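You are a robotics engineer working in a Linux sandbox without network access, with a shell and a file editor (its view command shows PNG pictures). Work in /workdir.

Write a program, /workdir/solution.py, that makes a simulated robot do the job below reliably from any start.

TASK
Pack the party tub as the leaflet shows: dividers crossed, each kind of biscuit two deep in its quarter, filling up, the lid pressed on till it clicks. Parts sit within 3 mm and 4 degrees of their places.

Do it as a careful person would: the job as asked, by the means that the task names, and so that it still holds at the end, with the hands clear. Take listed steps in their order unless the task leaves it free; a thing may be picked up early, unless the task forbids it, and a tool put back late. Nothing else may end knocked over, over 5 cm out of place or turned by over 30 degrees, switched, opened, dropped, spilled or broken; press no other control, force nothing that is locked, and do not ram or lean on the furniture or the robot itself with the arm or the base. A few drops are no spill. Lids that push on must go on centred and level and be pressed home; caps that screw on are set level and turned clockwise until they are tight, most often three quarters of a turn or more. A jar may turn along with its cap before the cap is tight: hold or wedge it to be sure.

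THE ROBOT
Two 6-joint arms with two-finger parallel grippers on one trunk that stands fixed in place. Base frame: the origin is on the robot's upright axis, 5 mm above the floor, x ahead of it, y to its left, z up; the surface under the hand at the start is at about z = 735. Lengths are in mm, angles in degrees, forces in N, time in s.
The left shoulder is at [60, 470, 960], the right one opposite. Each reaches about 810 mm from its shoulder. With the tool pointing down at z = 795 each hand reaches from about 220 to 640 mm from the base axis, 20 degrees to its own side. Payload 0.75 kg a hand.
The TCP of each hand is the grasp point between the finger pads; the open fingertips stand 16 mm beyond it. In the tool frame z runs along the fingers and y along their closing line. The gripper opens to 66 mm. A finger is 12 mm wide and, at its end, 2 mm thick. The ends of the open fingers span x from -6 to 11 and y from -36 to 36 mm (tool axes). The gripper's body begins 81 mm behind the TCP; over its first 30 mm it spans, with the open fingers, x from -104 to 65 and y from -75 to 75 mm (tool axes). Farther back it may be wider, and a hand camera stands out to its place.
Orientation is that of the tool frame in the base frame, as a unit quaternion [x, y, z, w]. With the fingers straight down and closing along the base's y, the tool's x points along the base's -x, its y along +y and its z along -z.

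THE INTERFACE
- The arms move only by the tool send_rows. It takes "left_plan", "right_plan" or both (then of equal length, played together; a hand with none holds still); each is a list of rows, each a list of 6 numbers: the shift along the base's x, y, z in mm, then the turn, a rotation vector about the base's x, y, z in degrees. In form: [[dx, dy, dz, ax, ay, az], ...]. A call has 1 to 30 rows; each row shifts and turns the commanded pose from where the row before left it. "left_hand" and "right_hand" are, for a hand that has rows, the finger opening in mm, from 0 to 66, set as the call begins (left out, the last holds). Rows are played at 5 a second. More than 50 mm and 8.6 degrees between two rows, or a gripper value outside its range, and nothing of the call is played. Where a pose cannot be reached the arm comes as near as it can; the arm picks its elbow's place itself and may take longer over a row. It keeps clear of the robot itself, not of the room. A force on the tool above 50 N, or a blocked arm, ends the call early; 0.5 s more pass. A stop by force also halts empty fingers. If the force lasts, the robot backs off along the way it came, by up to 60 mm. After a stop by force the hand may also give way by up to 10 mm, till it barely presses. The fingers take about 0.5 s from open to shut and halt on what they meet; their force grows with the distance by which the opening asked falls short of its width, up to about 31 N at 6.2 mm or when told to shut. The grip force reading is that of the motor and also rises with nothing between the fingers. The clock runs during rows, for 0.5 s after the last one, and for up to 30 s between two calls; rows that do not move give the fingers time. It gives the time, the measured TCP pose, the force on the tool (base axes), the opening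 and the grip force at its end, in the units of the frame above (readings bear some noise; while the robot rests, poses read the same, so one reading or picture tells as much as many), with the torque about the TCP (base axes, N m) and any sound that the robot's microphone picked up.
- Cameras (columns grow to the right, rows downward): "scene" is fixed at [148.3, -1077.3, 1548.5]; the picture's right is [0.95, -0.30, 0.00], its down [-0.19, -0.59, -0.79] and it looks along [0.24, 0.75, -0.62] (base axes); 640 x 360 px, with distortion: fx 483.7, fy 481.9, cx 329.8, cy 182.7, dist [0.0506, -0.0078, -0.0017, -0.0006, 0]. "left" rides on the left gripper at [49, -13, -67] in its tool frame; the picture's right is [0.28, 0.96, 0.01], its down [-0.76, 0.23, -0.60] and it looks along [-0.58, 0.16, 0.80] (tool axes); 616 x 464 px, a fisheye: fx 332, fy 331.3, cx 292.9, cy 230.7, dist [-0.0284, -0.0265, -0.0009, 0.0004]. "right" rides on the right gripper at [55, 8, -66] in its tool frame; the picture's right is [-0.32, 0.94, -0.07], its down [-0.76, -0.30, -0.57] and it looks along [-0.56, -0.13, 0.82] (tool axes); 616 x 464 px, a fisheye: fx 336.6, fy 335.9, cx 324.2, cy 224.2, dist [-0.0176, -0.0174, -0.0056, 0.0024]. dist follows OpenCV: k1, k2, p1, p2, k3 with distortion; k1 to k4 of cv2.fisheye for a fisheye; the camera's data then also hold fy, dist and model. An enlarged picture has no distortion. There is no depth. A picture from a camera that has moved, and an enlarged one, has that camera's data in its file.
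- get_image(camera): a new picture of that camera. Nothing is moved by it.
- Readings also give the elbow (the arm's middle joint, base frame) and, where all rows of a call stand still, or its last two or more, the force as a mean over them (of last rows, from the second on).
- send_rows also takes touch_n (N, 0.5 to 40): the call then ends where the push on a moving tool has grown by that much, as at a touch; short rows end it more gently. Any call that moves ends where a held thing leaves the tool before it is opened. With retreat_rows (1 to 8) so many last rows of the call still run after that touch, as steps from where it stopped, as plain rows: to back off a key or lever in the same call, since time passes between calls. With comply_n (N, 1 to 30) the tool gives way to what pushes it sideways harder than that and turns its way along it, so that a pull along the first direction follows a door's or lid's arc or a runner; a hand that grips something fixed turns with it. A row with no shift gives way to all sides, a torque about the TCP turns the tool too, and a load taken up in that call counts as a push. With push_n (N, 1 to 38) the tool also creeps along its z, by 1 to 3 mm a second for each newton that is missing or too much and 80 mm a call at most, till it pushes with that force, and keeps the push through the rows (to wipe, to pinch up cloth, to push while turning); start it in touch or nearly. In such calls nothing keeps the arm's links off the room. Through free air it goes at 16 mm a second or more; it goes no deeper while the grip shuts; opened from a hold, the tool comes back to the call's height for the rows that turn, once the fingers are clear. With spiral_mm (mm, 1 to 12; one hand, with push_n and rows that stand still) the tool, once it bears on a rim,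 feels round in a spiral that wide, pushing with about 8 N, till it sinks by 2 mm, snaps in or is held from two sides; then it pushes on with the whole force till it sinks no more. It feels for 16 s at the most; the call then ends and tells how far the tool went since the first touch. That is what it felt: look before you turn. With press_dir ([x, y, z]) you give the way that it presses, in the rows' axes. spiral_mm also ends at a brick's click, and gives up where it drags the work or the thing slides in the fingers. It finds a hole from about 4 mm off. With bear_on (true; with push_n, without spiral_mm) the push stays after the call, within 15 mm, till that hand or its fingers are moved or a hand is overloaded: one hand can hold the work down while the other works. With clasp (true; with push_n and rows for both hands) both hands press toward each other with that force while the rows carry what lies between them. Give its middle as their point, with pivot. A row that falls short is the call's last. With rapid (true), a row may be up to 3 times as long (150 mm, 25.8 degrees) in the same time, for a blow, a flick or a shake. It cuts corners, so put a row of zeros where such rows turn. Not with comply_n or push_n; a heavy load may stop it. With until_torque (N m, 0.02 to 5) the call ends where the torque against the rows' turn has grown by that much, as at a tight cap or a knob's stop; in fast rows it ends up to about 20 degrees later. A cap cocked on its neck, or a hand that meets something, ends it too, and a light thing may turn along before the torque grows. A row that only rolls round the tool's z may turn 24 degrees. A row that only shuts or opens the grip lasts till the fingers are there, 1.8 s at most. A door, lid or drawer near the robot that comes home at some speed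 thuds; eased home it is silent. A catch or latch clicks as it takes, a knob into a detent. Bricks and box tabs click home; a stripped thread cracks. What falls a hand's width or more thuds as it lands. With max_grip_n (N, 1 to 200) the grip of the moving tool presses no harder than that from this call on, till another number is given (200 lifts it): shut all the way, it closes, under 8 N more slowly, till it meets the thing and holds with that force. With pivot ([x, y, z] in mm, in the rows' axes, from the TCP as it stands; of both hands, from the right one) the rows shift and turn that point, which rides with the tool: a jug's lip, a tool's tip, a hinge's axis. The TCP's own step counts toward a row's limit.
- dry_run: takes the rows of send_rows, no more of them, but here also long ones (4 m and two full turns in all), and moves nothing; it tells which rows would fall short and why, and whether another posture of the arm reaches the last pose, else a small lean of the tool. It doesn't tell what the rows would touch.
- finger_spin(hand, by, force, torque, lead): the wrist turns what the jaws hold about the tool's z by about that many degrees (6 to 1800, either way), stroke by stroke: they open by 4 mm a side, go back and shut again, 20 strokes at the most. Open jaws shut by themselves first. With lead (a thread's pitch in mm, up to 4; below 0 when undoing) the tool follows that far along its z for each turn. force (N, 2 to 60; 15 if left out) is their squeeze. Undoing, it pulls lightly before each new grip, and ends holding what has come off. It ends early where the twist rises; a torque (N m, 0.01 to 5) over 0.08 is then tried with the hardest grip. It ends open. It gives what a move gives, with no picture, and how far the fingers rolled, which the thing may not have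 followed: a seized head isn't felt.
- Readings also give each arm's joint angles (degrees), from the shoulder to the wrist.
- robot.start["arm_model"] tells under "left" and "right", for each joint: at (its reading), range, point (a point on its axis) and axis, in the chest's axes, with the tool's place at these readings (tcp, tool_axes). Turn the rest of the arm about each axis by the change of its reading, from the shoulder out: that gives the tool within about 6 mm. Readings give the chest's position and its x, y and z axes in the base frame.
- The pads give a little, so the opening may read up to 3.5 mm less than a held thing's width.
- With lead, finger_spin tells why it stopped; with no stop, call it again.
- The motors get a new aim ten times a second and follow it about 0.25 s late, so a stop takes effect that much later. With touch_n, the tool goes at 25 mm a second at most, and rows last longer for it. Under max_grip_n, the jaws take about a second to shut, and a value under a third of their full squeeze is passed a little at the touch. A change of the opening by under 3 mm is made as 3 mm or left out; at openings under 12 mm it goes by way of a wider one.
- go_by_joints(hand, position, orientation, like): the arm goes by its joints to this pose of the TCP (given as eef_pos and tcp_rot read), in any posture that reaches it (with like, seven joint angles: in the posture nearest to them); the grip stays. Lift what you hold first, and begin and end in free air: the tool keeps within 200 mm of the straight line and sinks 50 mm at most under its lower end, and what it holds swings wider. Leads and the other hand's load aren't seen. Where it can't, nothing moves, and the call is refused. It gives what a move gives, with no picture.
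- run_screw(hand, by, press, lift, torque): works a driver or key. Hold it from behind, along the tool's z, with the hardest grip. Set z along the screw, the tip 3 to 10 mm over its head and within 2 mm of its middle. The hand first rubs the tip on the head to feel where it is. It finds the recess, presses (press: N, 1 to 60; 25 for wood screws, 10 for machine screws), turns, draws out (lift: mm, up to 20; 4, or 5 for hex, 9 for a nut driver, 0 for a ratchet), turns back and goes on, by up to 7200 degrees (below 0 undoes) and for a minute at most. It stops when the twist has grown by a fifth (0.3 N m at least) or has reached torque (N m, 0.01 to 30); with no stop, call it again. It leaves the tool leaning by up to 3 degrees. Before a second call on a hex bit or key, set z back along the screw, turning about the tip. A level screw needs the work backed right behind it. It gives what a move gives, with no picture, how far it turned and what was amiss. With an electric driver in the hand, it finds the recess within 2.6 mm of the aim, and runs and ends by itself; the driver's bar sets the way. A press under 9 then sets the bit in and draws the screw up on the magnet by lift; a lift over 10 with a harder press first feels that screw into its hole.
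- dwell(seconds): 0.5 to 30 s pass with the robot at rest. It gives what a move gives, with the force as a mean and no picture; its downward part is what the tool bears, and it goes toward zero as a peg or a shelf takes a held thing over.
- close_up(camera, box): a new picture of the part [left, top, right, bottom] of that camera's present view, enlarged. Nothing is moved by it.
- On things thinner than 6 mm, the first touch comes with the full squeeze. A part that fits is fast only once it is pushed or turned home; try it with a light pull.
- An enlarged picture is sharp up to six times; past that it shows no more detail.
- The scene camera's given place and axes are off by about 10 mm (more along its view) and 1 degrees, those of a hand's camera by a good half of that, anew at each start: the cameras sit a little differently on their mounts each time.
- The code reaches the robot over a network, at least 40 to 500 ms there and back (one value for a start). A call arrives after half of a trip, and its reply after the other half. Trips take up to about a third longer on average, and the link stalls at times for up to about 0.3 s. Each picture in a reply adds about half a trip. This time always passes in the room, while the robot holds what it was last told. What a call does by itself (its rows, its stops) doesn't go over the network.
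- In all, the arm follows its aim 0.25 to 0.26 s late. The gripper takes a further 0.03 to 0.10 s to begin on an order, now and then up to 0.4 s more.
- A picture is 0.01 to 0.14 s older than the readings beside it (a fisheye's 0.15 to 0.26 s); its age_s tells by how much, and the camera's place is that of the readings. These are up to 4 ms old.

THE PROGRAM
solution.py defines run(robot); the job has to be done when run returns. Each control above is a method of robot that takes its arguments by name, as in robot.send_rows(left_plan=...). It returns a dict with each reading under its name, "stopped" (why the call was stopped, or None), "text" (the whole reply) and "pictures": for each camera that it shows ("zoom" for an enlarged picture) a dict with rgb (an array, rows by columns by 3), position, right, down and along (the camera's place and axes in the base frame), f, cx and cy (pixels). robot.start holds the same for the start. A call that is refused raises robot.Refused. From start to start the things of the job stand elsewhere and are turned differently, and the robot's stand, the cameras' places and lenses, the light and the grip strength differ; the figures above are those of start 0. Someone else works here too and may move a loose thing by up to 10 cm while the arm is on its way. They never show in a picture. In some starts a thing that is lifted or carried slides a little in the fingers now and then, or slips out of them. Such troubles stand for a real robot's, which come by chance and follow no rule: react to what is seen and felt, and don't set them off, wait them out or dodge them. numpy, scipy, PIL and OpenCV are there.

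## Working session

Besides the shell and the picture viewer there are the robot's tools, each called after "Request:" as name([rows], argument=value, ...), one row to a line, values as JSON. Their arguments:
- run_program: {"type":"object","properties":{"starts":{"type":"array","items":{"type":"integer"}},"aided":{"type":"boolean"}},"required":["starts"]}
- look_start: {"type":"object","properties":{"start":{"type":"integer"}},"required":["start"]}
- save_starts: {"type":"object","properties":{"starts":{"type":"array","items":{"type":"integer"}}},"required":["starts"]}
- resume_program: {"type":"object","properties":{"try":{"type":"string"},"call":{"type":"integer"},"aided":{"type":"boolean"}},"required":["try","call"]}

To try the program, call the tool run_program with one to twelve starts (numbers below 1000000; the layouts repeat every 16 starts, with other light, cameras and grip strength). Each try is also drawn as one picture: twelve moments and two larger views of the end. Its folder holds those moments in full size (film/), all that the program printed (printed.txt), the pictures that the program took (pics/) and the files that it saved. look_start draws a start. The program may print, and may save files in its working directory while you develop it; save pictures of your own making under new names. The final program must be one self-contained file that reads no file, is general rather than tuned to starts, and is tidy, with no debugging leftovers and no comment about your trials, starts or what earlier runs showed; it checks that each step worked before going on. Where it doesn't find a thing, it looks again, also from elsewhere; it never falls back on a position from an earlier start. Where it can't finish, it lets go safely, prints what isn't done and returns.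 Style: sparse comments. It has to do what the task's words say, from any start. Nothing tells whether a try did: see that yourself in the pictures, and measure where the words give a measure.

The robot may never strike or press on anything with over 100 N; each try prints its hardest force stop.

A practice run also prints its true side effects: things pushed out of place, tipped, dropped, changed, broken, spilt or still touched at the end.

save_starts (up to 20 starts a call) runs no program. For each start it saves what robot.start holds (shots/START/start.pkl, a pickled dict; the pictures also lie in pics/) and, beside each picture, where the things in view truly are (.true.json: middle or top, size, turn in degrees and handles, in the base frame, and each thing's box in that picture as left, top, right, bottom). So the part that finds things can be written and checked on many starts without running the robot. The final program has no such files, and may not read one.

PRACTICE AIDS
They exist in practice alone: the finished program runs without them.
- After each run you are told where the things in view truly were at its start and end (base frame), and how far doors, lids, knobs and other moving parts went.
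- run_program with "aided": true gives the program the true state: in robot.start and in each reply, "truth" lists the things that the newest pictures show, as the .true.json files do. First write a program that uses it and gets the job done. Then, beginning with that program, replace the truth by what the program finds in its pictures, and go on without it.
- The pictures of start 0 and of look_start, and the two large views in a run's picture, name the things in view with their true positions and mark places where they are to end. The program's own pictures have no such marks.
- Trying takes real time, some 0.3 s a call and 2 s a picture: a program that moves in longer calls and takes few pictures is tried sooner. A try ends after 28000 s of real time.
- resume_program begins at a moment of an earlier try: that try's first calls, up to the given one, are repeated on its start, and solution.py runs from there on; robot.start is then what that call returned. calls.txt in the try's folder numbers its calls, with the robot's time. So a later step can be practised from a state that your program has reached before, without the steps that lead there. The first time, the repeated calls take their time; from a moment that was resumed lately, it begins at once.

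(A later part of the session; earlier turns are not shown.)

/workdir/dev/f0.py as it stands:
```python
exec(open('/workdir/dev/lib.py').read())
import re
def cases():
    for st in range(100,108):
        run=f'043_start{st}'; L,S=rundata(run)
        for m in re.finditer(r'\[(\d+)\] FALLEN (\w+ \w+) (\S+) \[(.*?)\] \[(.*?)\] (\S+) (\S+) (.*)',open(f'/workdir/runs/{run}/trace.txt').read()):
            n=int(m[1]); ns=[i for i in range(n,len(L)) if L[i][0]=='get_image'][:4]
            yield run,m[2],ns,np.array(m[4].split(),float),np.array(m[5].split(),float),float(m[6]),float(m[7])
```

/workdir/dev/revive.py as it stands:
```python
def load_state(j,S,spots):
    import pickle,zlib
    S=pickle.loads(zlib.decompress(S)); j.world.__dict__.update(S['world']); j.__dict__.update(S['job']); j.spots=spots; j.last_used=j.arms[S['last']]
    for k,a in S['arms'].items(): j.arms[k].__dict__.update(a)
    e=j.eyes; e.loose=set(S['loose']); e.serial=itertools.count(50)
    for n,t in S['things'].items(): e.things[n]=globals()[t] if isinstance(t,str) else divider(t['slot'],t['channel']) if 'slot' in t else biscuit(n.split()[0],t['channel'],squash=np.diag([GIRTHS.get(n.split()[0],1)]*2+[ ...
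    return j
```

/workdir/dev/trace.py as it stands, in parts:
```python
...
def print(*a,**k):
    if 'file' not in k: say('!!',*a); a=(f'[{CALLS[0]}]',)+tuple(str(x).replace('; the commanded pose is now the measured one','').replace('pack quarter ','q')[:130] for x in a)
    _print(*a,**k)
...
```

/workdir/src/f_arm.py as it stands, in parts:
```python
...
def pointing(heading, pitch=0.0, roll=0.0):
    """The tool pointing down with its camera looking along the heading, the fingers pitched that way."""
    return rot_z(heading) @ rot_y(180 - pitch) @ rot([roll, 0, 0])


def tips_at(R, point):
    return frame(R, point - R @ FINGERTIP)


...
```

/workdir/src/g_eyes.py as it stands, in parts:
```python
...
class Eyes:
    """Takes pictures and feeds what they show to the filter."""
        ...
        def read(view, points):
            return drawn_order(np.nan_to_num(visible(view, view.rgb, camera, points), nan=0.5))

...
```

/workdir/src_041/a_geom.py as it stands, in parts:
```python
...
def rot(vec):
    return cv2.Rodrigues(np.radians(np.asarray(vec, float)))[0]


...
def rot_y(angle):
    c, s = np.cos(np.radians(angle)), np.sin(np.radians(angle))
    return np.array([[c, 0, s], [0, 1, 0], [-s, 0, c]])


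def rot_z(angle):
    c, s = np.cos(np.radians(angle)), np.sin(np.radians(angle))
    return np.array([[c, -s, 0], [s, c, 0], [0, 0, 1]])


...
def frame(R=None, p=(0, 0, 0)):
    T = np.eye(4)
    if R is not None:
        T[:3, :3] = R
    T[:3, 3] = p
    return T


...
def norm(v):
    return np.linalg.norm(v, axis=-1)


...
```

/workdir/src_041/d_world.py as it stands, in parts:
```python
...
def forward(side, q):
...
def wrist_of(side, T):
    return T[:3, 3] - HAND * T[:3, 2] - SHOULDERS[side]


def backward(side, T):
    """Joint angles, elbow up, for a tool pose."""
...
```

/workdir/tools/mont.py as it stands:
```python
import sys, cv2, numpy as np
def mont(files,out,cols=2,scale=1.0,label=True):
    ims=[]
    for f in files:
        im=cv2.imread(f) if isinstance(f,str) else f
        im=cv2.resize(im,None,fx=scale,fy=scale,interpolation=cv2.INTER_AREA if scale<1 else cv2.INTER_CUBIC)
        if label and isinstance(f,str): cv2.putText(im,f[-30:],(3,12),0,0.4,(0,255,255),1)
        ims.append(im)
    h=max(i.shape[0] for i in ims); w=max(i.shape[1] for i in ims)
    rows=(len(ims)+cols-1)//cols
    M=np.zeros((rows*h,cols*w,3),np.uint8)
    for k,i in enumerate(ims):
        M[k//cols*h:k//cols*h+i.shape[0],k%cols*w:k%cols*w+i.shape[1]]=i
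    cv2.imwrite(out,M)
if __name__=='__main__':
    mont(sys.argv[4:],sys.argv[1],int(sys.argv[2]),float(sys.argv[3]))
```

```bash
cd /workdir
python3 - <<'E'
exec(open('/workdir/dev/lib.py').read())
np.set_printoptions(precision=0)
res=[]
for x,y,z,h,inc in itertools.product((280,330,380,430),(-80,-40,0,40),(880,910,940),(80,90,100),(40,45,50)):
    A=frame(rot_z(h)@rot_y(-inc),(x,y,z))
    Q=[backward('right',A@tips_at(pointing(0,p),[xx,0,4])) for p,xx in((0,22),(12,22),(0,-45),(12,-20))]+[backward('left',A@frame(rot([t,0,0]))@tips_at(pointing(180,90),[60,0,0])) for t in(0,90,-90)]
    Q=np.array(Q); w=max(norm(wrist_of('right',forward('right',Q[0]))),norm(wrist_of('left',forward('left',Q[4]))))
    res.append((abs(Q[:,3]).max(),Q[:,4].min(),abs(Q[:,5]).max(),w,x,y,z,h,inc))
R=np.array(res)
for z in (880,910,940):
  for x in (330,380,430):
    r=R[(R[:,6]==z)&(R[:,4]==x)]; print(r[np.argsort(r[:,0])[:1]])
E
```

```text
[[ 75.  20. 167. 428. 330. -80. 880. 100.  40.]]
[[ 69.  26. 166. 457. 380. -80. 880. 100.  40.]]
[[ 64.  32. 172. 510. 430. -40. 880. 100.  40.]]
[[  68.   29.  179.  505.  330.   40.  910.  100.   40.]]
[[  65.   31.  174.  507.  380.    0.  910.  100.   40.]]
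[[  60.   37.  172.  542.  430.    0.  910.  100.   40.]]
[[  63.   32.  170.  514.  330.   40.  940.  100.   40.]]
[[  59.   37.  172.  544.  380.   40.  940.  100.   40.]]
[[  56.   42.  172.  576.  430.   40.  940.  100.   40.]]
```

```bash
cd /workdir && wc -l src/*.py && sed -n 1,440p src/h_job.py
```

```text
    98 src/a_geom.py
   185 src/b_view.py
   128 src/c_shapes.py
   151 src/d_world.py
   227 src/e_search.py
   205 src/f_arm.py
   382 src/g_eyes.py
   926 src/h_job.py
  2302 total
# ---------------------------------------------------------------- the job

CLEAR_HEIGHT = 92.0
PAD_GIVE = 1.1
LAYER_TOLERANCES = 1.8, 2.0
# the loaded hand swings outward as it comes down
LID_DRIFT = np.array([0.7, 0.2, 0.0])
GROUND = np.stack(np.mgrid[180:620:2.0, -480:320:2.0, 0:1], -1)[:, :, 0]


def cheapest(options, surcharge, what):
    """The best plan of these (cost, *plan); the slow surcharge is worked out only where it may matter."""
    least, best = np.inf, None
    for cost, *plan in sorted(options, key=lambda option: option[0]):
        if cost >= least:
            break
        cost += surcharge(*plan)
        if cost < least:
            least, best = cost, plan
    if best is None:
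        raise Failed(f"{what} is out of reach")
    return best


def depth_in(points, spot):
    """How far a spot lies inside the outline round these points, seen from above."""
    return cv2.pointPolygonTest(cv2.convexHull(np.float32(points)[:, :2].copy()), (spot[0], spot[1]), True)


class Job:
    def __init__(self, robot):
        self.world = World(robot.start)
        self.arms = {side: Arm(robot, self.world, side) for side in SHOULDERS}
        self.left, self.right = self.arms["left"], self.arms["right"]
        self.eyes = Eyes(robot, self.world, self.arms)
        self.order = None
        self.spots = []
        self.decoys = []
        self.fitted = []
        self.stacks = [[] for _ in QUARTERS]
        self.unchecked = set()
        self.last_seen = None
        self.last_used = self.right
        self.flip = 0
        self.ways_up = {}
        self.fumbles = 0
        self.packing_steps = iter(range(140))

    # ------------------------------------------------------------ getting about

    def place(self, name, offset=(0, 0, 0)):
        return apply(self.world.pose(name), np.array(offset) * self.world.scale)

    def on_table(self, x, y, height=0.0):
        return np.array([x, y, self.world.pose("table")[2, 3] + height])

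    def other(self, arm):
        return self.left if arm is self.right else self.right

    def holder(self):
        return next((arm for arm in self.arms.values() if arm.held), None)

    def nearest_arm(self, point):
        return min(self.arms.values(), key=lambda arm: norm(point - SHOULDERS[arm.side]))

    def raised(self, T):
        lowest = min(apply(T, FINGERTIP)[2], apply(T, HAND_CORNERS)[:, 2].min())
        return shifted(T, UP * max(self.on_table(0, 0, CLEAR_HEIGHT)[2] - lowest, 0))

    def rise(self, arm):
        T = self.raised(arm.pose)
        if T[2, 3] > arm.pose[2, 3] + 8:
            arm.go(shifted(arm.pose, 4 * UP), shifted(arm.pose, 8 * UP), T, step=12)

    def park(self, arm):
        T = frame(pointing(0), SHOULDERS[arm.side] + [260, 0, 20])
        if norm(difference(T, arm.pose)[:3]) > 40:
            self.rise(arm)
            arm.go(shifted(arm.pose, UP * max(T[2, 3] - 60 - arm.pose[2, 3], 0) / 2), T)

    def travel(self, arm, T, **options):
        """Goes to a pose over the top of everything, with the other arm out of the way."""
        self.last_used = arm
        if norm(T[:2, 3] - arm.pose[:2, 3]) < 15 and norm(difference(T, arm.pose)[3:]) < 8:
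            return arm.go(T, step=12, **options)
        if np.sign(SHOULDERS[arm.side][1]) * (T[1, 3] - self.other(arm).pose[1, 3]) < 380:
            self.park(self.other(arm))
        self.rise(arm)
        arm.go(self.raised(T), T, **options)

    def viewpoint(self, arm, R, target, distance, aside=0.0, ahead=0.27):
        """The tool's pose that has a target in the part of the camera's view that the fingers leave free."""
        eye = self.world.pose(arm.side + " camera", arm.side)[:3, 3]
        ray = unit(np.array([-ahead, (-0.45 * np.sign(eye[1]) if arm.held else aside) - eye[1] / 170, 1.0]))
        return frame(R, target - R @ (eye + distance * ray)), R @ ray

    def aim(self, arm, target, distance, heading=None, pitch=0):
        """Looks down at a point."""
        wanted, fuss = (arm.bearing(target), 0.04) if heading is None else (heading, 0.5)
        options = [(lean + fuss * abs(turn), self.viewpoint(arm, pointing(wanted + turn, lean), target, distance)[0])
                   for lean, turn in itertools.product(range(pitch, 50, 5), range(-120, 121, 30))]
        self.travel(arm, *cheapest(options, arm.barrier, "a viewpoint"), opening=None if arm.held else 66)

    def peek(self, arm, target, direction):
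        """Looks at a point along about this direction."""
        options = []
        for turn, lean, aside in itertools.product(range(-120, 121, 20), range(-30, 31, 10), (-0.35, 0, 0.35)):
            T, ray = self.viewpoint(arm, pointing(arm.bearing(target) + turn, lean), target, 185, aside)
            options.append((angle_between(ray, direction) + abs(turn) / 20 + abs(lean) / 5 + 10 * abs(aside), T))
        self.travel(arm, *cheapest(options, arm.barrier, "a viewpoint"), opening=66)

    def locate(self, arm, name):
        """Finds the tub or the lid again, from ever farther off."""
        for distance, x, y in ((230, 0, 0), (320, 0, 0), (320, 0, -110), (320, 0, 110), (320, 100, 0), (320, -70, 0)):
            self.aim(arm, self.place(name) + [x, y, 20], distance)
            if self.eyes.find(self.eyes.look(arm.side), name):
                return
        raise Failed(f"the {name} is no longer to be seen")

    # ------------------------------------------------------------ looking the table over

    def tour(self):
        """Pictures of the whole table, the likeliest parts first."""
        for x in (380, 500, 270):
            for arm, ys in ((self.right, (-90, -250, -410, -570)), (self.left, (300, 150, 0))):
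                for y in ys:
                    self.aim(arm, self.on_table(x, y), 330, 0, -10)
                    yield self.eyes.look(arm.side), y == 0

    def take_stock(self, view):
        """Notes the biscuits, and what else has their colours and might later be taken for a lost one."""
        self.eyes.notice_biscuits(view, (0.5, 0.4))
        below = self.world.pose(view.camera)[:3, 3]
        self.decoys += [(kind, point) for kind in KINDS for point in self.eyes.blobs(view, kind, [], below, 330)]

    def survey(self):
        eyes, tubs = self.eyes, []
        for side, arm in self.arms.items():
            if not eyes.track_fingers(eyes.lenses[side], side):
                self.aim(arm, self.on_table(380, SHOULDERS[side][1] / 4), 300, 0)
                if not eyes.track_fingers(eyes.take(side), side):
                    raise Failed(f"the {side} camera does not show the fingers")
        for view, round_done in self.tour():
            below = self.world.pose(view.camera)[:3, 3]
            if "lid" not in eyes.things:
                any(score > 0.6 and eyes.adopt(view, "lid", LID, T, 0.75, 40)
                    for score, T in eyes.candidates(view, LID, below, 350, 2))
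            elif norm((self.place("lid") - below)[:2]) < 300:
                eyes.find(view, "lid")
            self.take_stock(view)
            tubs += eyes.candidates(view, TUB, below, 350, 6)
            if round_done and "lid" in eyes.things and eyes.loose and self.pick_out_tub(tubs):
                return
        raise Failed("the tub, its lid and the biscuits were not all found")

    def pick_out_tub(self, candidates):
        tried = []
        for _, T in sorted(candidates, key=lambda candidate: -candidate[0]):
            centre = T[:3, 3]
            if (len(tried) == 4 or norm(centre - self.place("lid")) < 130
                    or any(norm(centre - other) < 60 for other in tried)
                    or any(norm(centre - self.place(name)) < 85 for name in self.eyes.loose)):
                continue
            tried.append(centre)
            arm = self.nearest_arm(centre)
            self.aim(arm, centre + 20 * UP, 230)
            view = self.eyes.look(arm.side)
            for _, near in self.eyes.candidates(view, TUB, centre, 110, 3):
                if self.eyes.adopt(view, "tub", TUB, frame(rot_z(wrap(yaw_of(near), 90)), near[:3, 3]), 0.7, 32):
                    return True
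        return False

    def find_clear_spots(self):
        """Notes where a biscuit could be set down. Only near and behind the things is there sure to be table."""
        eyes, maps = self.eyes, []
        self.last_seen = np.mean([self.place(name) for name in eyes.loose], 0)
        for target in (self.last_seen, self.on_table(310, -10), self.place("tub", (30, 30, 0))):
            arm = self.nearest_arm(target)
            self.aim(arm, target, 330, 0, -10)
            view = eyes.look(arm.side)
            self.take_stock(view)
            maps.append(np.nan_to_num(eyes.clutter(view, GROUND + self.on_table(0, 0, 5)), nan=1.0))
        tray = [self.place(name) for name in eyes.loose]
        self.decoys = [(kind, point) for kind, point in self.decoys if depth_in(tray, point) < -40 and not eyes.in_tub(point, 10)]
        bare = np.all([norm((GROUND - spot)[..., :2]) > 29 for spot in tray], 0)
        disc = norm(np.mgrid[-15:16, -15:16].T) < 15
        clutter = np.min([ndimage.convolve(seen * bare, disc / disc.sum())[::4, ::4] for seen in maps], 0)
        table = np.concatenate([spot + ring(25, 0, 8) for spot in tray]
                               + [self.place(name, around([[75, 75, 0]], 4)) for name in ("tub", "lid")])
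        table = np.r_[table, table + [80, 0, 0]]
        self.spots = [(500 * mess + 10 * (-45 < depth_in(tray, spot) < -8) + max(-depth_in(table, spot), 0) / 2,
                       spot + TRAY_FLOOR * UP * (depth_in(tray, spot) > -30))
                      for spot, mess in zip(GROUND[::4, ::4].reshape(-1, 3), clutter.ravel())
                      if mess < 0.15 and depth_in(table, spot) > -25 and not eyes.within("lid", spot, 30)]

    def read_leaflet(self):
        for across, pitch, distance in ((-40, 40, 400), (100, 40, 400), (-160, 35, 360), (220, 35, 360)):
            target = self.place("tub", (370, across, 110))
            arm = self.nearest_arm(self.place("tub", (0, across, 0)))
            self.aim(arm, target, distance, yaw_of(self.world.pose("tub")), pitch)
            self.order = self.eyes.read_leaflet(arm.side)
            if self.order:
                return
        raise Failed("the leaflet could not be read")

    # ------------------------------------------------------------ taking and letting go

    def note_hold(self, arm, name, widths, play, middle=(0, 0, 0), face=None):
        """Checks a grip. The fingers have centred the thing and turned the face with this normal square to themselves."""
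        if arm.opening > widths[1] or not arm.feels(widths[0]):
            arm.grip(max(arm.opening, widths[1]) + 4)
            self.fumble(name, f"the fingers missed the {name}")
        arm.held, arm.span, grip, self.fumbles = name, arm.opening, arm.side + " grip", 0
        self.world.link(grip, arm.side, frame(p=FINGERTIP - 6 * UP), np.zeros(6))
        T, middle = self.world.pose(name, grip), np.array(middle) * self.world.scale
        R = T[:3, :3]
        if face is not None:
            R = rot(np.degrees(np.cross(R @ face, [0, np.sign(R[1] @ face), 0]))) @ R
        self.world.link(name, grip, frame(R, apply(T, middle) * [1, 0, 1] - R @ middle), play)

    def lift(self, arm, way):
        """Lifts a wide part, first drawing it this way out from under the robot's platform if need be."""
        points = self.place(arm.held, np.concatenate(self.eyes.things[arm.held].bodies))
        nearest = points[abs(points[:, 1]) < PLATFORM_HALF + 12, 0].min(initial=np.inf)
        out = way / max(abs(way[0]), 0.5) * np.sign(way[0]) * max(PLATFORM_FRONT + 14 - nearest, 0)
        height = 80 if points[:, 0].min() > PLATFORM_FRONT + 55 else PLATFORM_TOP + 30 - points[:, 2].min()
        shifts = 3 * UP, out + 7 * UP, out + 25 * UP, out + height * UP
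        self.ways_up.setdefault(arm.held, [shifted(self.world.pose(arm.held), shift) for shift in shifts])
        *low, high = (shifted(arm.pose, shift) for shift in shifts)
        arm.go(*low, step=5)
        arm.go(high, step=12)

    def let_go(self, arm, opening):
        arm.held = None
        arm.grip(opening)
        self.rise(arm)

    def note_loss(self, name):
        """Forgets how a thing lies that has fallen or been disturbed."""
        if kind_of(name) in KINDS:
            self.last_seen = self.on_table(*self.place(name)[:2], 15)
            self.eyes.loose.discard(name)
            self.stacks = [[other for other in stack if other != name] for stack in self.stacks]
        else:
            self.eyes.stand(name, FALLEN_LID if name == "lid" else divider(SLOTS[name], "pale"), self.world.pose(name))

    def fumble(self, name, problem):
        self.fumbles += 1
        self.note_loss(name)
        raise Failed(problem)

    def put_down(self, arm):
        """Frees a hand: a biscuit goes to a clear spot, another part back to where it first stood."""
        name = arm.held
        if kind_of(name) in KINDS:
            return self.set_down(arm)
        holds = [frame(R) @ inverse(self.world.pose(name, arm.side)) for R in SIDES[::1 + (name in SLOTS)]]
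        high, *low = cheapest([(0, *(T @ hold for T in self.ways_up[name][::-1])) for hold in holds],
                              partial(self.effort, arm), f"the place of the {name}")
        self.travel(arm, high, within=2)
        arm.glide(*low, step=6)
        self.note_loss(name)
        self.let_go(arm, arm.opening + 16)

    def contents(self):
        return self.fitted + [stack[-1] for stack in self.stacks if stack]

    def watch_from_side(self, holder):
        """Has the other hand look at the face of a divider over the tub, from well clear of the holder."""
        arm, seat, options = self.other(holder), self.divider_seat(holder.held, 0, 60), []
        for turn, lean, distance in itertools.product(range(-90, 91, 10), range(10, 26, 5), range(400, 641, 40)):
            T, ray = self.viewpoint(arm, pointing(arm.bearing(seat[:3, 3]) + turn, lean), seat[:3, 3], distance, ahead=0.8)
            options.append((distance / 10 + abs(turn) / 10 + 15 / (abs(ray @ seat[:3, 1]) + 0.01)
                            + norm(T[:3, 3] - arm.pose[:3, 3]) / 40, T))
        arm.go(*cheapest(options, arm.barrier, "a viewpoint"), opening=66)
        self.eyes.track_from_side(arm.side, holder)

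    def watch(self, arm):
        """Measures the held thing and the tub under it in one picture. Tells whether the tub is still there."""
        if arm.held in SLOTS and self.world.pose(arm.held, "tub")[2, 3] > 25:
            self.watch_from_side(arm)
        view = self.eyes.look(arm.side)
        if not self.eyes.track_held(view, arm) and arm.held not in SLOTS:
            raise Failed(f"the {arm.held} has shifted in the fingers")
        self.world.fade("tub", 1.0, spread(0.8, 0, 0, 0.4))
        return self.eyes.track_tub(view, self.contents(), arm.held != "lid")

    def hover(self, arm, target, **options):
        """Holds a thing at a pose over the tub until a picture of both confirms it."""
        for _ in range(4):
            if angle_between(target()[:3, 2], arm.pose[:3, 2]) > 12 and not arm.reaches(target()):
                break
            self.travel(arm, target(), within=1.6, **options)
            if not self.watch(arm):
                self.locate(self.other(arm) if arm.held == "lid" else arm, "tub")
            elif arm.miss(target(), **options) < 3.5:
                return
        raise Failed(f"the {arm.held} could not be lined up with the tub")

    def look_into_tub(self, arm, towards):
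        """Measures the tub and its contents from above. Returns the parts that are about where they should be."""
        self.world.fade("tub", 1.0, spread(1.5, 0, 0, 0.7))
        for _ in range(2):
            self.aim(arm, self.place("tub", (*towards, 20)), 185, pitch=-10)
            view = self.eyes.look(arm.side)
            if arm.held:
                self.eyes.track_held(view, arm)
            if self.eyes.find(view, "tub") or self.eyes.track_tub(view, self.fitted):
                return [name for name in self.contents() if self.eyes.track(view, name)]
            self.locate(arm, "tub")
        raise Failed("the tub cannot be made out")

    def room(self, T, opening, skip=None):
        """The least gap between the hand at this pose and the table, the tub, its dividers or a biscuit."""
        world, k = self.world, self.world.scale
        points, corners = apply(T, finger_points(opening)), apply(T, HAND_CORNERS)
        local = apply(inverse(world.pose("tub")), points) / k
        far, near, z = abs(local[:, :2]).max(1), abs(local[:, :2]).min(1), local[:, 2]
        wall = TUB_FOOT_HALF - 1.25 + (TUB_HALF - TUB_FOOT_HALF) * z / TUB_HEIGHT
        gaps = [z.min(), np.maximum(abs(far - wall) - 1.25, 3 * (z - TUB_HEIGHT)).min(),
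                np.max([near - 1.5, far - DIVIDER_HALF, 3 * (z - TUB_FLOOR - DIVIDER_HEIGHT)], 0).min()]
        if min(gaps[1:]) < -0.6:
            return -np.inf
        gaps += [self.eyes.biscuit_gap(name, points) for name in self.eyes.loose.union(*self.stacks) if name != skip]
        for name, top in (("tub", TUB_HEIGHT), ("lid", BOARD_TOP + KNOB_TOP)):
            over = abs(apply(inverse(world.pose(name)), corners)[:, :2]).max(1) < TUB_HALF * k + 25
            gaps.append((corners[:, 2] - self.on_table(0, 0)[2] - np.where(over, top, 14) * k).min())
        return min(gaps)

    def squeeze(self, T, opening, skip):
        """The cost of a tight place for the hand."""
        return 10 * max(2.0 - self.room(T, opening, skip), 0)

    # ------------------------------------------------------------ dividers

    def find_divider(self, name):
        eyes, arm = self.eyes, self.right
        guesses = [self.place(name)] if name in eyes.things else []
        away = unit((self.place("lid") - self.place("tub")) * [1, 1, 0])
        guesses += [self.place("lid") + 150 * rot_z(turn) @ away for turn in (0, 50, -50, 110, -110)]
        for guess in guesses:
            guess = np.maximum(guess, [230, -np.inf, 0])
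            self.aim(arm, guess, 280, 0)
            lines = eyes.divider_lines(eyes.look(arm.side), guess, 150)
            for T in lines:
                centre = T[:3, 3]
                heading = wrap(yaw_of(T), 180)
                across = rot_z(heading)[:, 1]
                across = across * np.sign(across @ (centre - self.place("lid")))
                for side in (1, -1):
                    self.aim(arm, centre + 75 * side * across + 17 * UP, 210, heading)
                    view = eyes.look(arm.side, centre + ring(115, 17, 12))
                    if eyes.identify_divider(view, centre, name):
                        return
        raise Failed(f"the {name} was not found")

    def divider_seat(self, name, flip, height=0.0):
        turn = 90 * (SLOTS[name] > 0) + flip
        return self.world.pose("tub") @ frame(rot_z(turn), (TUB_FLOOR * self.world.scale + height) * UP)

    def effort(self, arm, *poses):
        """A cost for how far the wrist has to twist for these poses, endless if one is out of reach."""
        return arm.barrier(*poses) + sum(abs(self.world.joints_for(arm.side, T)[5]) for T in poses) / 35

    def take_divider(self, name):
        world, arm = self.world, self.right
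        self.find_divider(name)
        # beyond the slot, so that the camera keeps it in view
        tips = [22, 0, DIVIDER_HEIGHT * world.scale - 13]
        options = [(abs(pitch), tips_at(pointing(turn, pitch), rot_z(turn) @ tips), flip)
                   for turn, pitch, flip in itertools.product((0, 180), range(-20, 31, 5), (0, 180))]
        hold, self.flip = cheapest(
            options, lambda T, flip: self.effort(arm, world.pose(name) @ T, self.divider_seat(name, flip) @ T), f"the {name}")

        def grasp(height):
            return shifted(world.pose(name) @ hold, height * UP)

        self.travel(arm, grasp(30), within=2, opening=20)
        if not self.eyes.track(self.eyes.look(arm.side), name, 0.45, 8):
            raise Failed(f"the {name} has moved")
        arm.go(grasp(20), within=1.5)
        arm.go(grasp(0), within=1.2, step=5)
        self.eyes.track(self.eyes.look(arm.side), name, 0.45, 6)
        if arm.miss(grasp(0)) > 1.2:
            arm.go(grasp(0), within=1.2)
        arm.grip(0, FULL_GRIP)
        self.note_hold(arm, name, (0.8, 6), [1.2, 0.12, 1.5, 0.25, 0.4, 0.3], face=[0, 1, 0])
        self.eyes.track_held(self.eyes.look(arm.side), arm)
        self.eyes.things[name] = divider(SLOTS[name], "any")
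        self.lift(arm, world.pose(name)[:3, 0])
        return arm

    def fit_divider(self, name):
        world = self.world
        arm = self.holder() or self.take_divider(name)

        def seat(height, turn=0):
            return self.divider_seat(name, self.flip + turn, height * world.scale) @ inverse(world.pose(name, arm.side))

        self.hover(arm, lambda: seat(60), lever=76)
        # turned aside, its ends pass the rim with room to spare
        sight = unit(self.left.tips - arm.tips)
        aside = min((-15, 15), key=lambda turn: arm.barrier(seat(40, turn)) - abs(seat(40, turn)[:3, 1] @ sight))
        arm.go(seat(52, aside), within=2, lever=76, step=6)
        arm.go(seat(40, aside), within=1.7, lever=50, upright=1, step=3)
        self.watch(arm)
        arm.go(seat(40, aside), seat(40), within=1.6, lever=76, upright=0.7, step=2)
        self.watch(arm)
        arm.go(seat(38), within=1.0, lever=76, upright=0.3, step=3)
        for height in (24, 10, 0.5):
            arm.go(seat(height), step=3)
            if arm.pose[2, 3] - seat(height)[2, 3] > 4.5:
                raise Failed(f"the {name} stuck on its way down")
        world.fade("tub", 1.0, spread(2, 0, 0, 1))
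        ends = [[end * DIVIDER_HALF, 0, 0] for end in (-1, 1)]
        if self.watch(arm) and abs(apply(inverse(self.divider_seat(name, 0)), self.place(name, ends))[:, 1]).max() > 3.5:
            raise Failed(f"the {name} has missed its ribs")
        world.link(name, "tub", inverse(world.pose("tub")) @ self.divider_seat(name, self.flip),
                   spread(0.7, 0.4, 0.7, 0.4))
        self.eyes.things[name] = divider(SLOTS[name], "warm")
        self.fitted.append(name)
        self.let_go(arm, 12)

    def cross_dividers(self):
        for name in SLOTS:
            if name not in self.fitted:
                self.fit_divider(name)
            if not any(name in self.look_into_tub(self.right, towards) for towards in ((-25, -25), (30, 30), (-30, 30))):
                raise Failed(f"the {name} is not to be seen in its place")

    # ------------------------------------------------------------ biscuits

    def biscuit_seat(self, quarter):
        """Where the next biscuit of a quarter goes."""
        return self.place("tub", [*QUARTERS[quarter], TUB_FLOOR + len(self.stacks[quarter]) * BISCUIT_HEIGHT])

    def stack(self, name, quarter):
        """Enters a biscuit as seated, subject to a check."""
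        seat = apply(inverse(self.world.pose("tub")), self.biscuit_seat(quarter))
        self.world.link(name, "tub", frame(p=seat), spread(0, 0.5, 1, 1))
```

```bash
cd /workdir && cat src/f_arm.py src/a_geom.py
```

```text
# ---------------------------------------------------------------- moving an arm

REACH = 580.0
PLATFORM_FRONT, PLATFORM_HALF, PLATFORM_TOP = 175.0, 605.0, 835.0
TREMOR = np.array([0.08, 0.12, 0.16, 0.16, 0.15, 0.16])
COMPLIANCE = np.array([0, 0.011, 0.0073, 0, 0, 0])
FINGERTIP = np.array([3.4, 0.0, 16.0])
TOUCH, SOFT_GRIP, FULL_GRIP = 0.22, 4, 200
GRIP_STEP = 3.0


def pointing(heading, pitch=0.0, roll=0.0):
    """The tool pointing down with its camera looking along the heading, the fingers pitched that way."""
    return rot_z(heading) @ rot_y(180 - pitch) @ rot([roll, 0, 0])


def tips_at(R, point):
    return frame(R, point - R @ FINGERTIP)


class Arm:
    """Friction makes each joint trail its command by some slack, so the command leads by as much."""

    def __init__(self, robot, world, side):
        self.robot, self.world, self.side = robot, world, side
        self.reply = robot.start
        self.clicked = False
        self.held, self.span = None, 0.0
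        self.command = self.joints - self.sag(self.joints)
        self.friction = np.array([0.13, 1.22, 0.37, 0.12, 0.25, 0.16])
        # for each joint, the covariance of its command and its friction
        self.cov = np.array([np.diag([0.1, (0.2 * f) ** 2]) for f in self.friction])

    @property
    def joints(self):
        return self.world.joints[self.side]

    @property
    def pose(self):
        return self.world.pose(self.side)

    @property
    def tips(self):
        return apply(self.pose, FINGERTIP)

    @property
    def opening(self):
        return self.reply[self.side + "_opening"]

    def bearing(self, point):
        x, y = (point - SHOULDERS[self.side])[:2]
        return np.degrees(np.arctan2(y, x))

    def reaches(self, T):
        q = self.world.joints_for(self.side, T)
        T = forward(self.side, q)
        wrist, body = wrist_of(self.side, T), apply(T, [0, 0, -95])
        front, half = (177, 350) if body[2] > 940 else (222, PLATFORM_HALF + 35)
        clear = body[0] > front + max(50 * abs(T[0, 1]), -36 * T[0, 0]) or abs(body[1]) > half
        return (clear and 130 < norm(wrist[:2]) and norm(wrist) < REACH
                and abs(q[3]) < 80 and 6 < q[4] < 120 and abs(q[5]) < 165)

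    def barrier(self, *poses):
        """An endless cost unless the arm reaches all these poses."""
        return 0 if all(self.reaches(T) for T in poses) else np.inf

    def load(self, q):
        return norm(wrist_of(self.side, forward(self.side, q))[:2]) / 500

    def slack(self, q):
        return self.friction * [1, 0.3 + 0.7 * self.load(q), 1, 1, 1, 1]

    def sag(self, q):
        return np.array([0, 1.42 * self.load(q), max(1.1 * np.sin(np.radians(q[1] + q[2])) - 0.58, 0), 0, 0, 0])

    def send(self, rows, opening=None, **options):
        options[self.side + "_plan"] = np.round(rows, 4).tolist()
        if opening is not None:
            options[self.side + "_hand"] = float(np.clip(opening, 0, 66))
        self.reply = self.robot.send_rows(**options)
        self.clicked |= any(word in str(self.reply.get("heard")) for word in ("snap", "click"))
        for side in SHOULDERS:
            self.world.moved(side, read_joints(self.reply, side))
        return self.reply

    def follow(self, path, in_touch=False, **options):
        """Plays joint waypoints. Returns why the move was stopped, if it was."""
        q, run, commands = self.joints, np.zeros(6), [self.command]
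        for target in path:
            step = target - q
            step *= (step * run > 0) | (abs(step) > 0.6 * TREMOR)
            run = np.where(run * step < 0, step, run + step)
            q = q + step
            commands.append(target - self.sag(target) + np.sign(run) * self.slack(target))
        rows = []
        for a, b in zip(commands, commands[1:]):
            row = difference(forward(self.side, b), forward(self.side, a))
            parts = int(max(norm(row[:3]) / 48, norm(row[3:]) / 8.3)) + 1
            rows += [row / parts] * parts
        rows += [np.zeros(6)] * 2
        for part in np.array_split(rows, np.ceil(len(rows) / 30)):
            if self.send(part, **options)["stopped"]:
                self.forget_command()
                return self.reply["stopped"]
        self.cov[:, 0, 0] += TREMOR ** 2 * (0.06 + norm(commands[-1] - self.command) / 100)
        self.cov[:, 0, 0] += "out of reach" in self.reply["text"]
        self.command = commands[-1]
        if not in_touch:
            self.learn(np.sign(run) * ((run + self.joints - q) * np.sign(run) > TREMOR))
        return None

    def learn(self, dragged):
        slack = self.slack(self.joints)
        lead = self.command - self.joints + self.sag(self.joints)
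        for j in range(6):
            way = dragged[j] or np.sign(lead[j]) * (abs(lead[j]) > slack[j])
            if way:
                effect = np.array([-1.0, way * slack[j] / self.friction[j]])
                gain = self.cov[j] @ effect / (effect @ self.cov[j] @ effect + TREMOR[j] ** 2)
                change = gain * (lead[j] - way * slack[j])
                self.command[j] += change[0]
                self.friction[j] = max(self.friction[j] + change[1], 0.02)
                self.cov[j] -= np.outer(gain, effect @ self.cov[j])

    def forget_command(self):
        self.command = self.joints - self.sag(self.joints)
        self.cov[:, 0, 0] = 4.0

    def glide(self, *poses, step=30.0, **options):
        """Moves along straight lines through these poses."""
        path = [self.joints]
        for T in poses:
            start, goal = path[-1], self.world.joints_for(self.side, T)
            A, B = forward(self.side, start), forward(self.side, goal)
            turn = max(norm(difference(B, A)[3:]), abs(goal[5] - start[5]) / 1.5)
            count = int(max(norm(B[:3, 3] - A[:3, 3]) / step, turn / 7.5)) + 1
            for t in np.arange(1, count + 1) / count:
                q = backward(self.side, frame(unit(((1 - t) * A + t * B)[:3, :3].T).T, ((1 - t) * A + t * B)[:3, 3]))
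                path.append(np.r_[q[:5], (1 - t) * start[5] + t * goal[5]])
        return self.follow(path[1:], **options)

    def miss(self, T, lever=40.0, upright=0.5):
        """How far the tool is from a pose, in mm, counting turns at the end of a lever."""
        error = difference(T, self.pose)
        return norm(np.r_[error[:2], upright * error[2], lever * np.radians(error[3:])])

    def go(self, *poses, within=None, lever=40.0, upright=0.5, **options):
        """Glides through the poses and, if asked, corrects until it is near enough to the last one."""
        stopped = self.glide(*poses, **options)
        for attempt in range(10):
            if stopped:
                raise Failed(f"the {self.side} arm was stopped: {stopped}")
            if self.held and not self.feels(self.span / 2):
                raise Failed(f"the {self.held} has left the fingers")
            if within is None or self.miss(poses[-1], lever, upright) < within + 0.04 * attempt ** 2:
                return
            if self.reply.get(self.side + "_mean force", self.reply[self.side + "_force"])[2] > 10:
                break
            stopped = self.glide(poses[-1])
        raise Failed(f"the {self.side} arm did not get to its place")

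    def grip(self, opening, force=None):
        options = {} if force is None else {"max_grip_n": force}
        self.send(np.zeros((4, 6)), opening, **options)

    def grip_forces(self):
        """The present reading and then fresh ones, as they are noisy."""
        for i in range(7):
            yield (self.send(np.zeros((1, 6))) if i else self.reply)[self.side + "_grip_force"]

    def feels(self, least_width):
        return self.opening > least_width and any(force > TOUCH for force in self.grip_forces())

    def pinch(self, width):
        """Closes on a soft thing by position, a millimetre deeper each time, until it is felt.
        Shutting on it would dent it, as a low limit on the force is passed at the touch."""
        start, left_out, enough = width + 2.1, 0, 0.5
        for _ in range(24):
            before = self.opening
            steps = (before - start) / GRIP_STEP
            if steps < -0.5 or abs(steps - round(steps)) > 0.23:
                self.grip(start + GRIP_STEP * np.ceil(steps + 1), FULL_GRIP)
                continue
            # asked for less than its least step, the gripper makes that step, or none, and bears down no further
            self.grip(before - (0.68 + 0.05 * left_out) * GRIP_STEP, FULL_GRIP)
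            near = self.opening < width + 1.2 or next(self.grip_forces()) > TOUCH
            force = np.mean(list(self.grip_forces())) if near else 0
            if force > enough:
                return
            left_out = (left_out + 1) * (before - self.opening < 1)
            start -= steps < 0.5 and not left_out
            # a step must not begin in touch
            if force > TOUCH:
                start, enough = self.opening + 2.1, TOUCH

    def press(self, force):
        """Bears straight down from where the tool is, loading only the joints that carry the force."""
        q = self.joints
        drop = np.array([forward(self.side, q)[2, 3] - forward(self.side, q + 0.01 * e)[2, 3] for e in np.eye(6)])
        strain = force * drop / 0.01 * COMPLIANCE
        goal = q - self.sag(q) + strain + np.clip(strain, 0, self.slack(q)) * [0, 1, 0, 0, 0, 0]
        row = difference(forward(self.side, goal), forward(self.side, self.command))
        self.command = goal
        if self.send([row / 6] * 6 + [np.zeros(6)] * 4)["stopped"]:
            self.forget_command()
"""Packs the party tub: crossed dividers, two layers of biscuits as on the leaflet, lid pressed on."""
import itertools
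from functools import partial

import cv2
import numpy as np
from scipy import ndimage
from scipy.spatial.transform import Rotation

UP = np.array([0.0, 0.0, 1.0])


class Failed(Exception):
    """A step could not be done."""


# ---------------------------------------------------------------- geometry

def rot(vec):
    return cv2.Rodrigues(np.radians(np.asarray(vec, float)))[0]


def rotvec(R):
    return Rotation.from_matrix(R).as_rotvec(degrees=True)


def rot_y(angle):
    c, s = np.cos(np.radians(angle)), np.sin(np.radians(angle))
    return np.array([[c, 0, s], [0, 1, 0], [-s, 0, c]])


def rot_z(angle):
    c, s = np.cos(np.radians(angle)), np.sin(np.radians(angle))
    return np.array([[c, -s, 0], [s, c, 0], [0, 0, 1]])


def upright_on(normal):
    """A turn whose z is this normal."""
    across = unit(np.cross(np.eye(3)[np.argmin(abs(normal))], normal))
    return np.c_[across, np.cross(normal, across), normal]


def frame(R=None, p=(0, 0, 0)):
    T = np.eye(4)
    if R is not None:
        T[:3, :3] = R
    T[:3, 3] = p
    return T


def inverse(T):
    return frame(T[:3, :3].T, -T[:3, :3].T @ T[:3, 3])


def apply(T, points):
    return np.asarray(points, float) @ T[:3, :3].T + T[:3, 3]


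def shifted(T, shift):
    return frame(T[:3, :3], T[:3, 3] + shift)


def nudged(T, step):
    """T shifted, and turned about its own origin, along the axes of its parent."""
    return frame(rot(step[3:6]) @ T[:3, :3], T[:3, 3] + step[:3])


def difference(A, B):
    """The step that nudges B onto A."""
    return np.r_[A[:3, 3] - B[:3, 3], rotvec(A[:3, :3] @ B[:3, :3].T)]


def yaw_of(T):
    return np.degrees(np.arctan2(T[1, 0], T[0, 0]))


def tilt_of(T):
    return angle_between(T[:3, 2], UP)


def wrap(angle, period=360.0):
    return (angle + period / 2) % period - period / 2


def norm(v):
    return np.linalg.norm(v, axis=-1)


def unit(v):
    return v / np.maximum(norm(v), 1e-9)[..., None]


def angle_between(a, b):
    return np.degrees(np.arccos(np.clip(a @ b, -1, 1)))


def ramp(values, zero, one):
    return np.clip((values - zero) / (one - zero), 0, 1)
```

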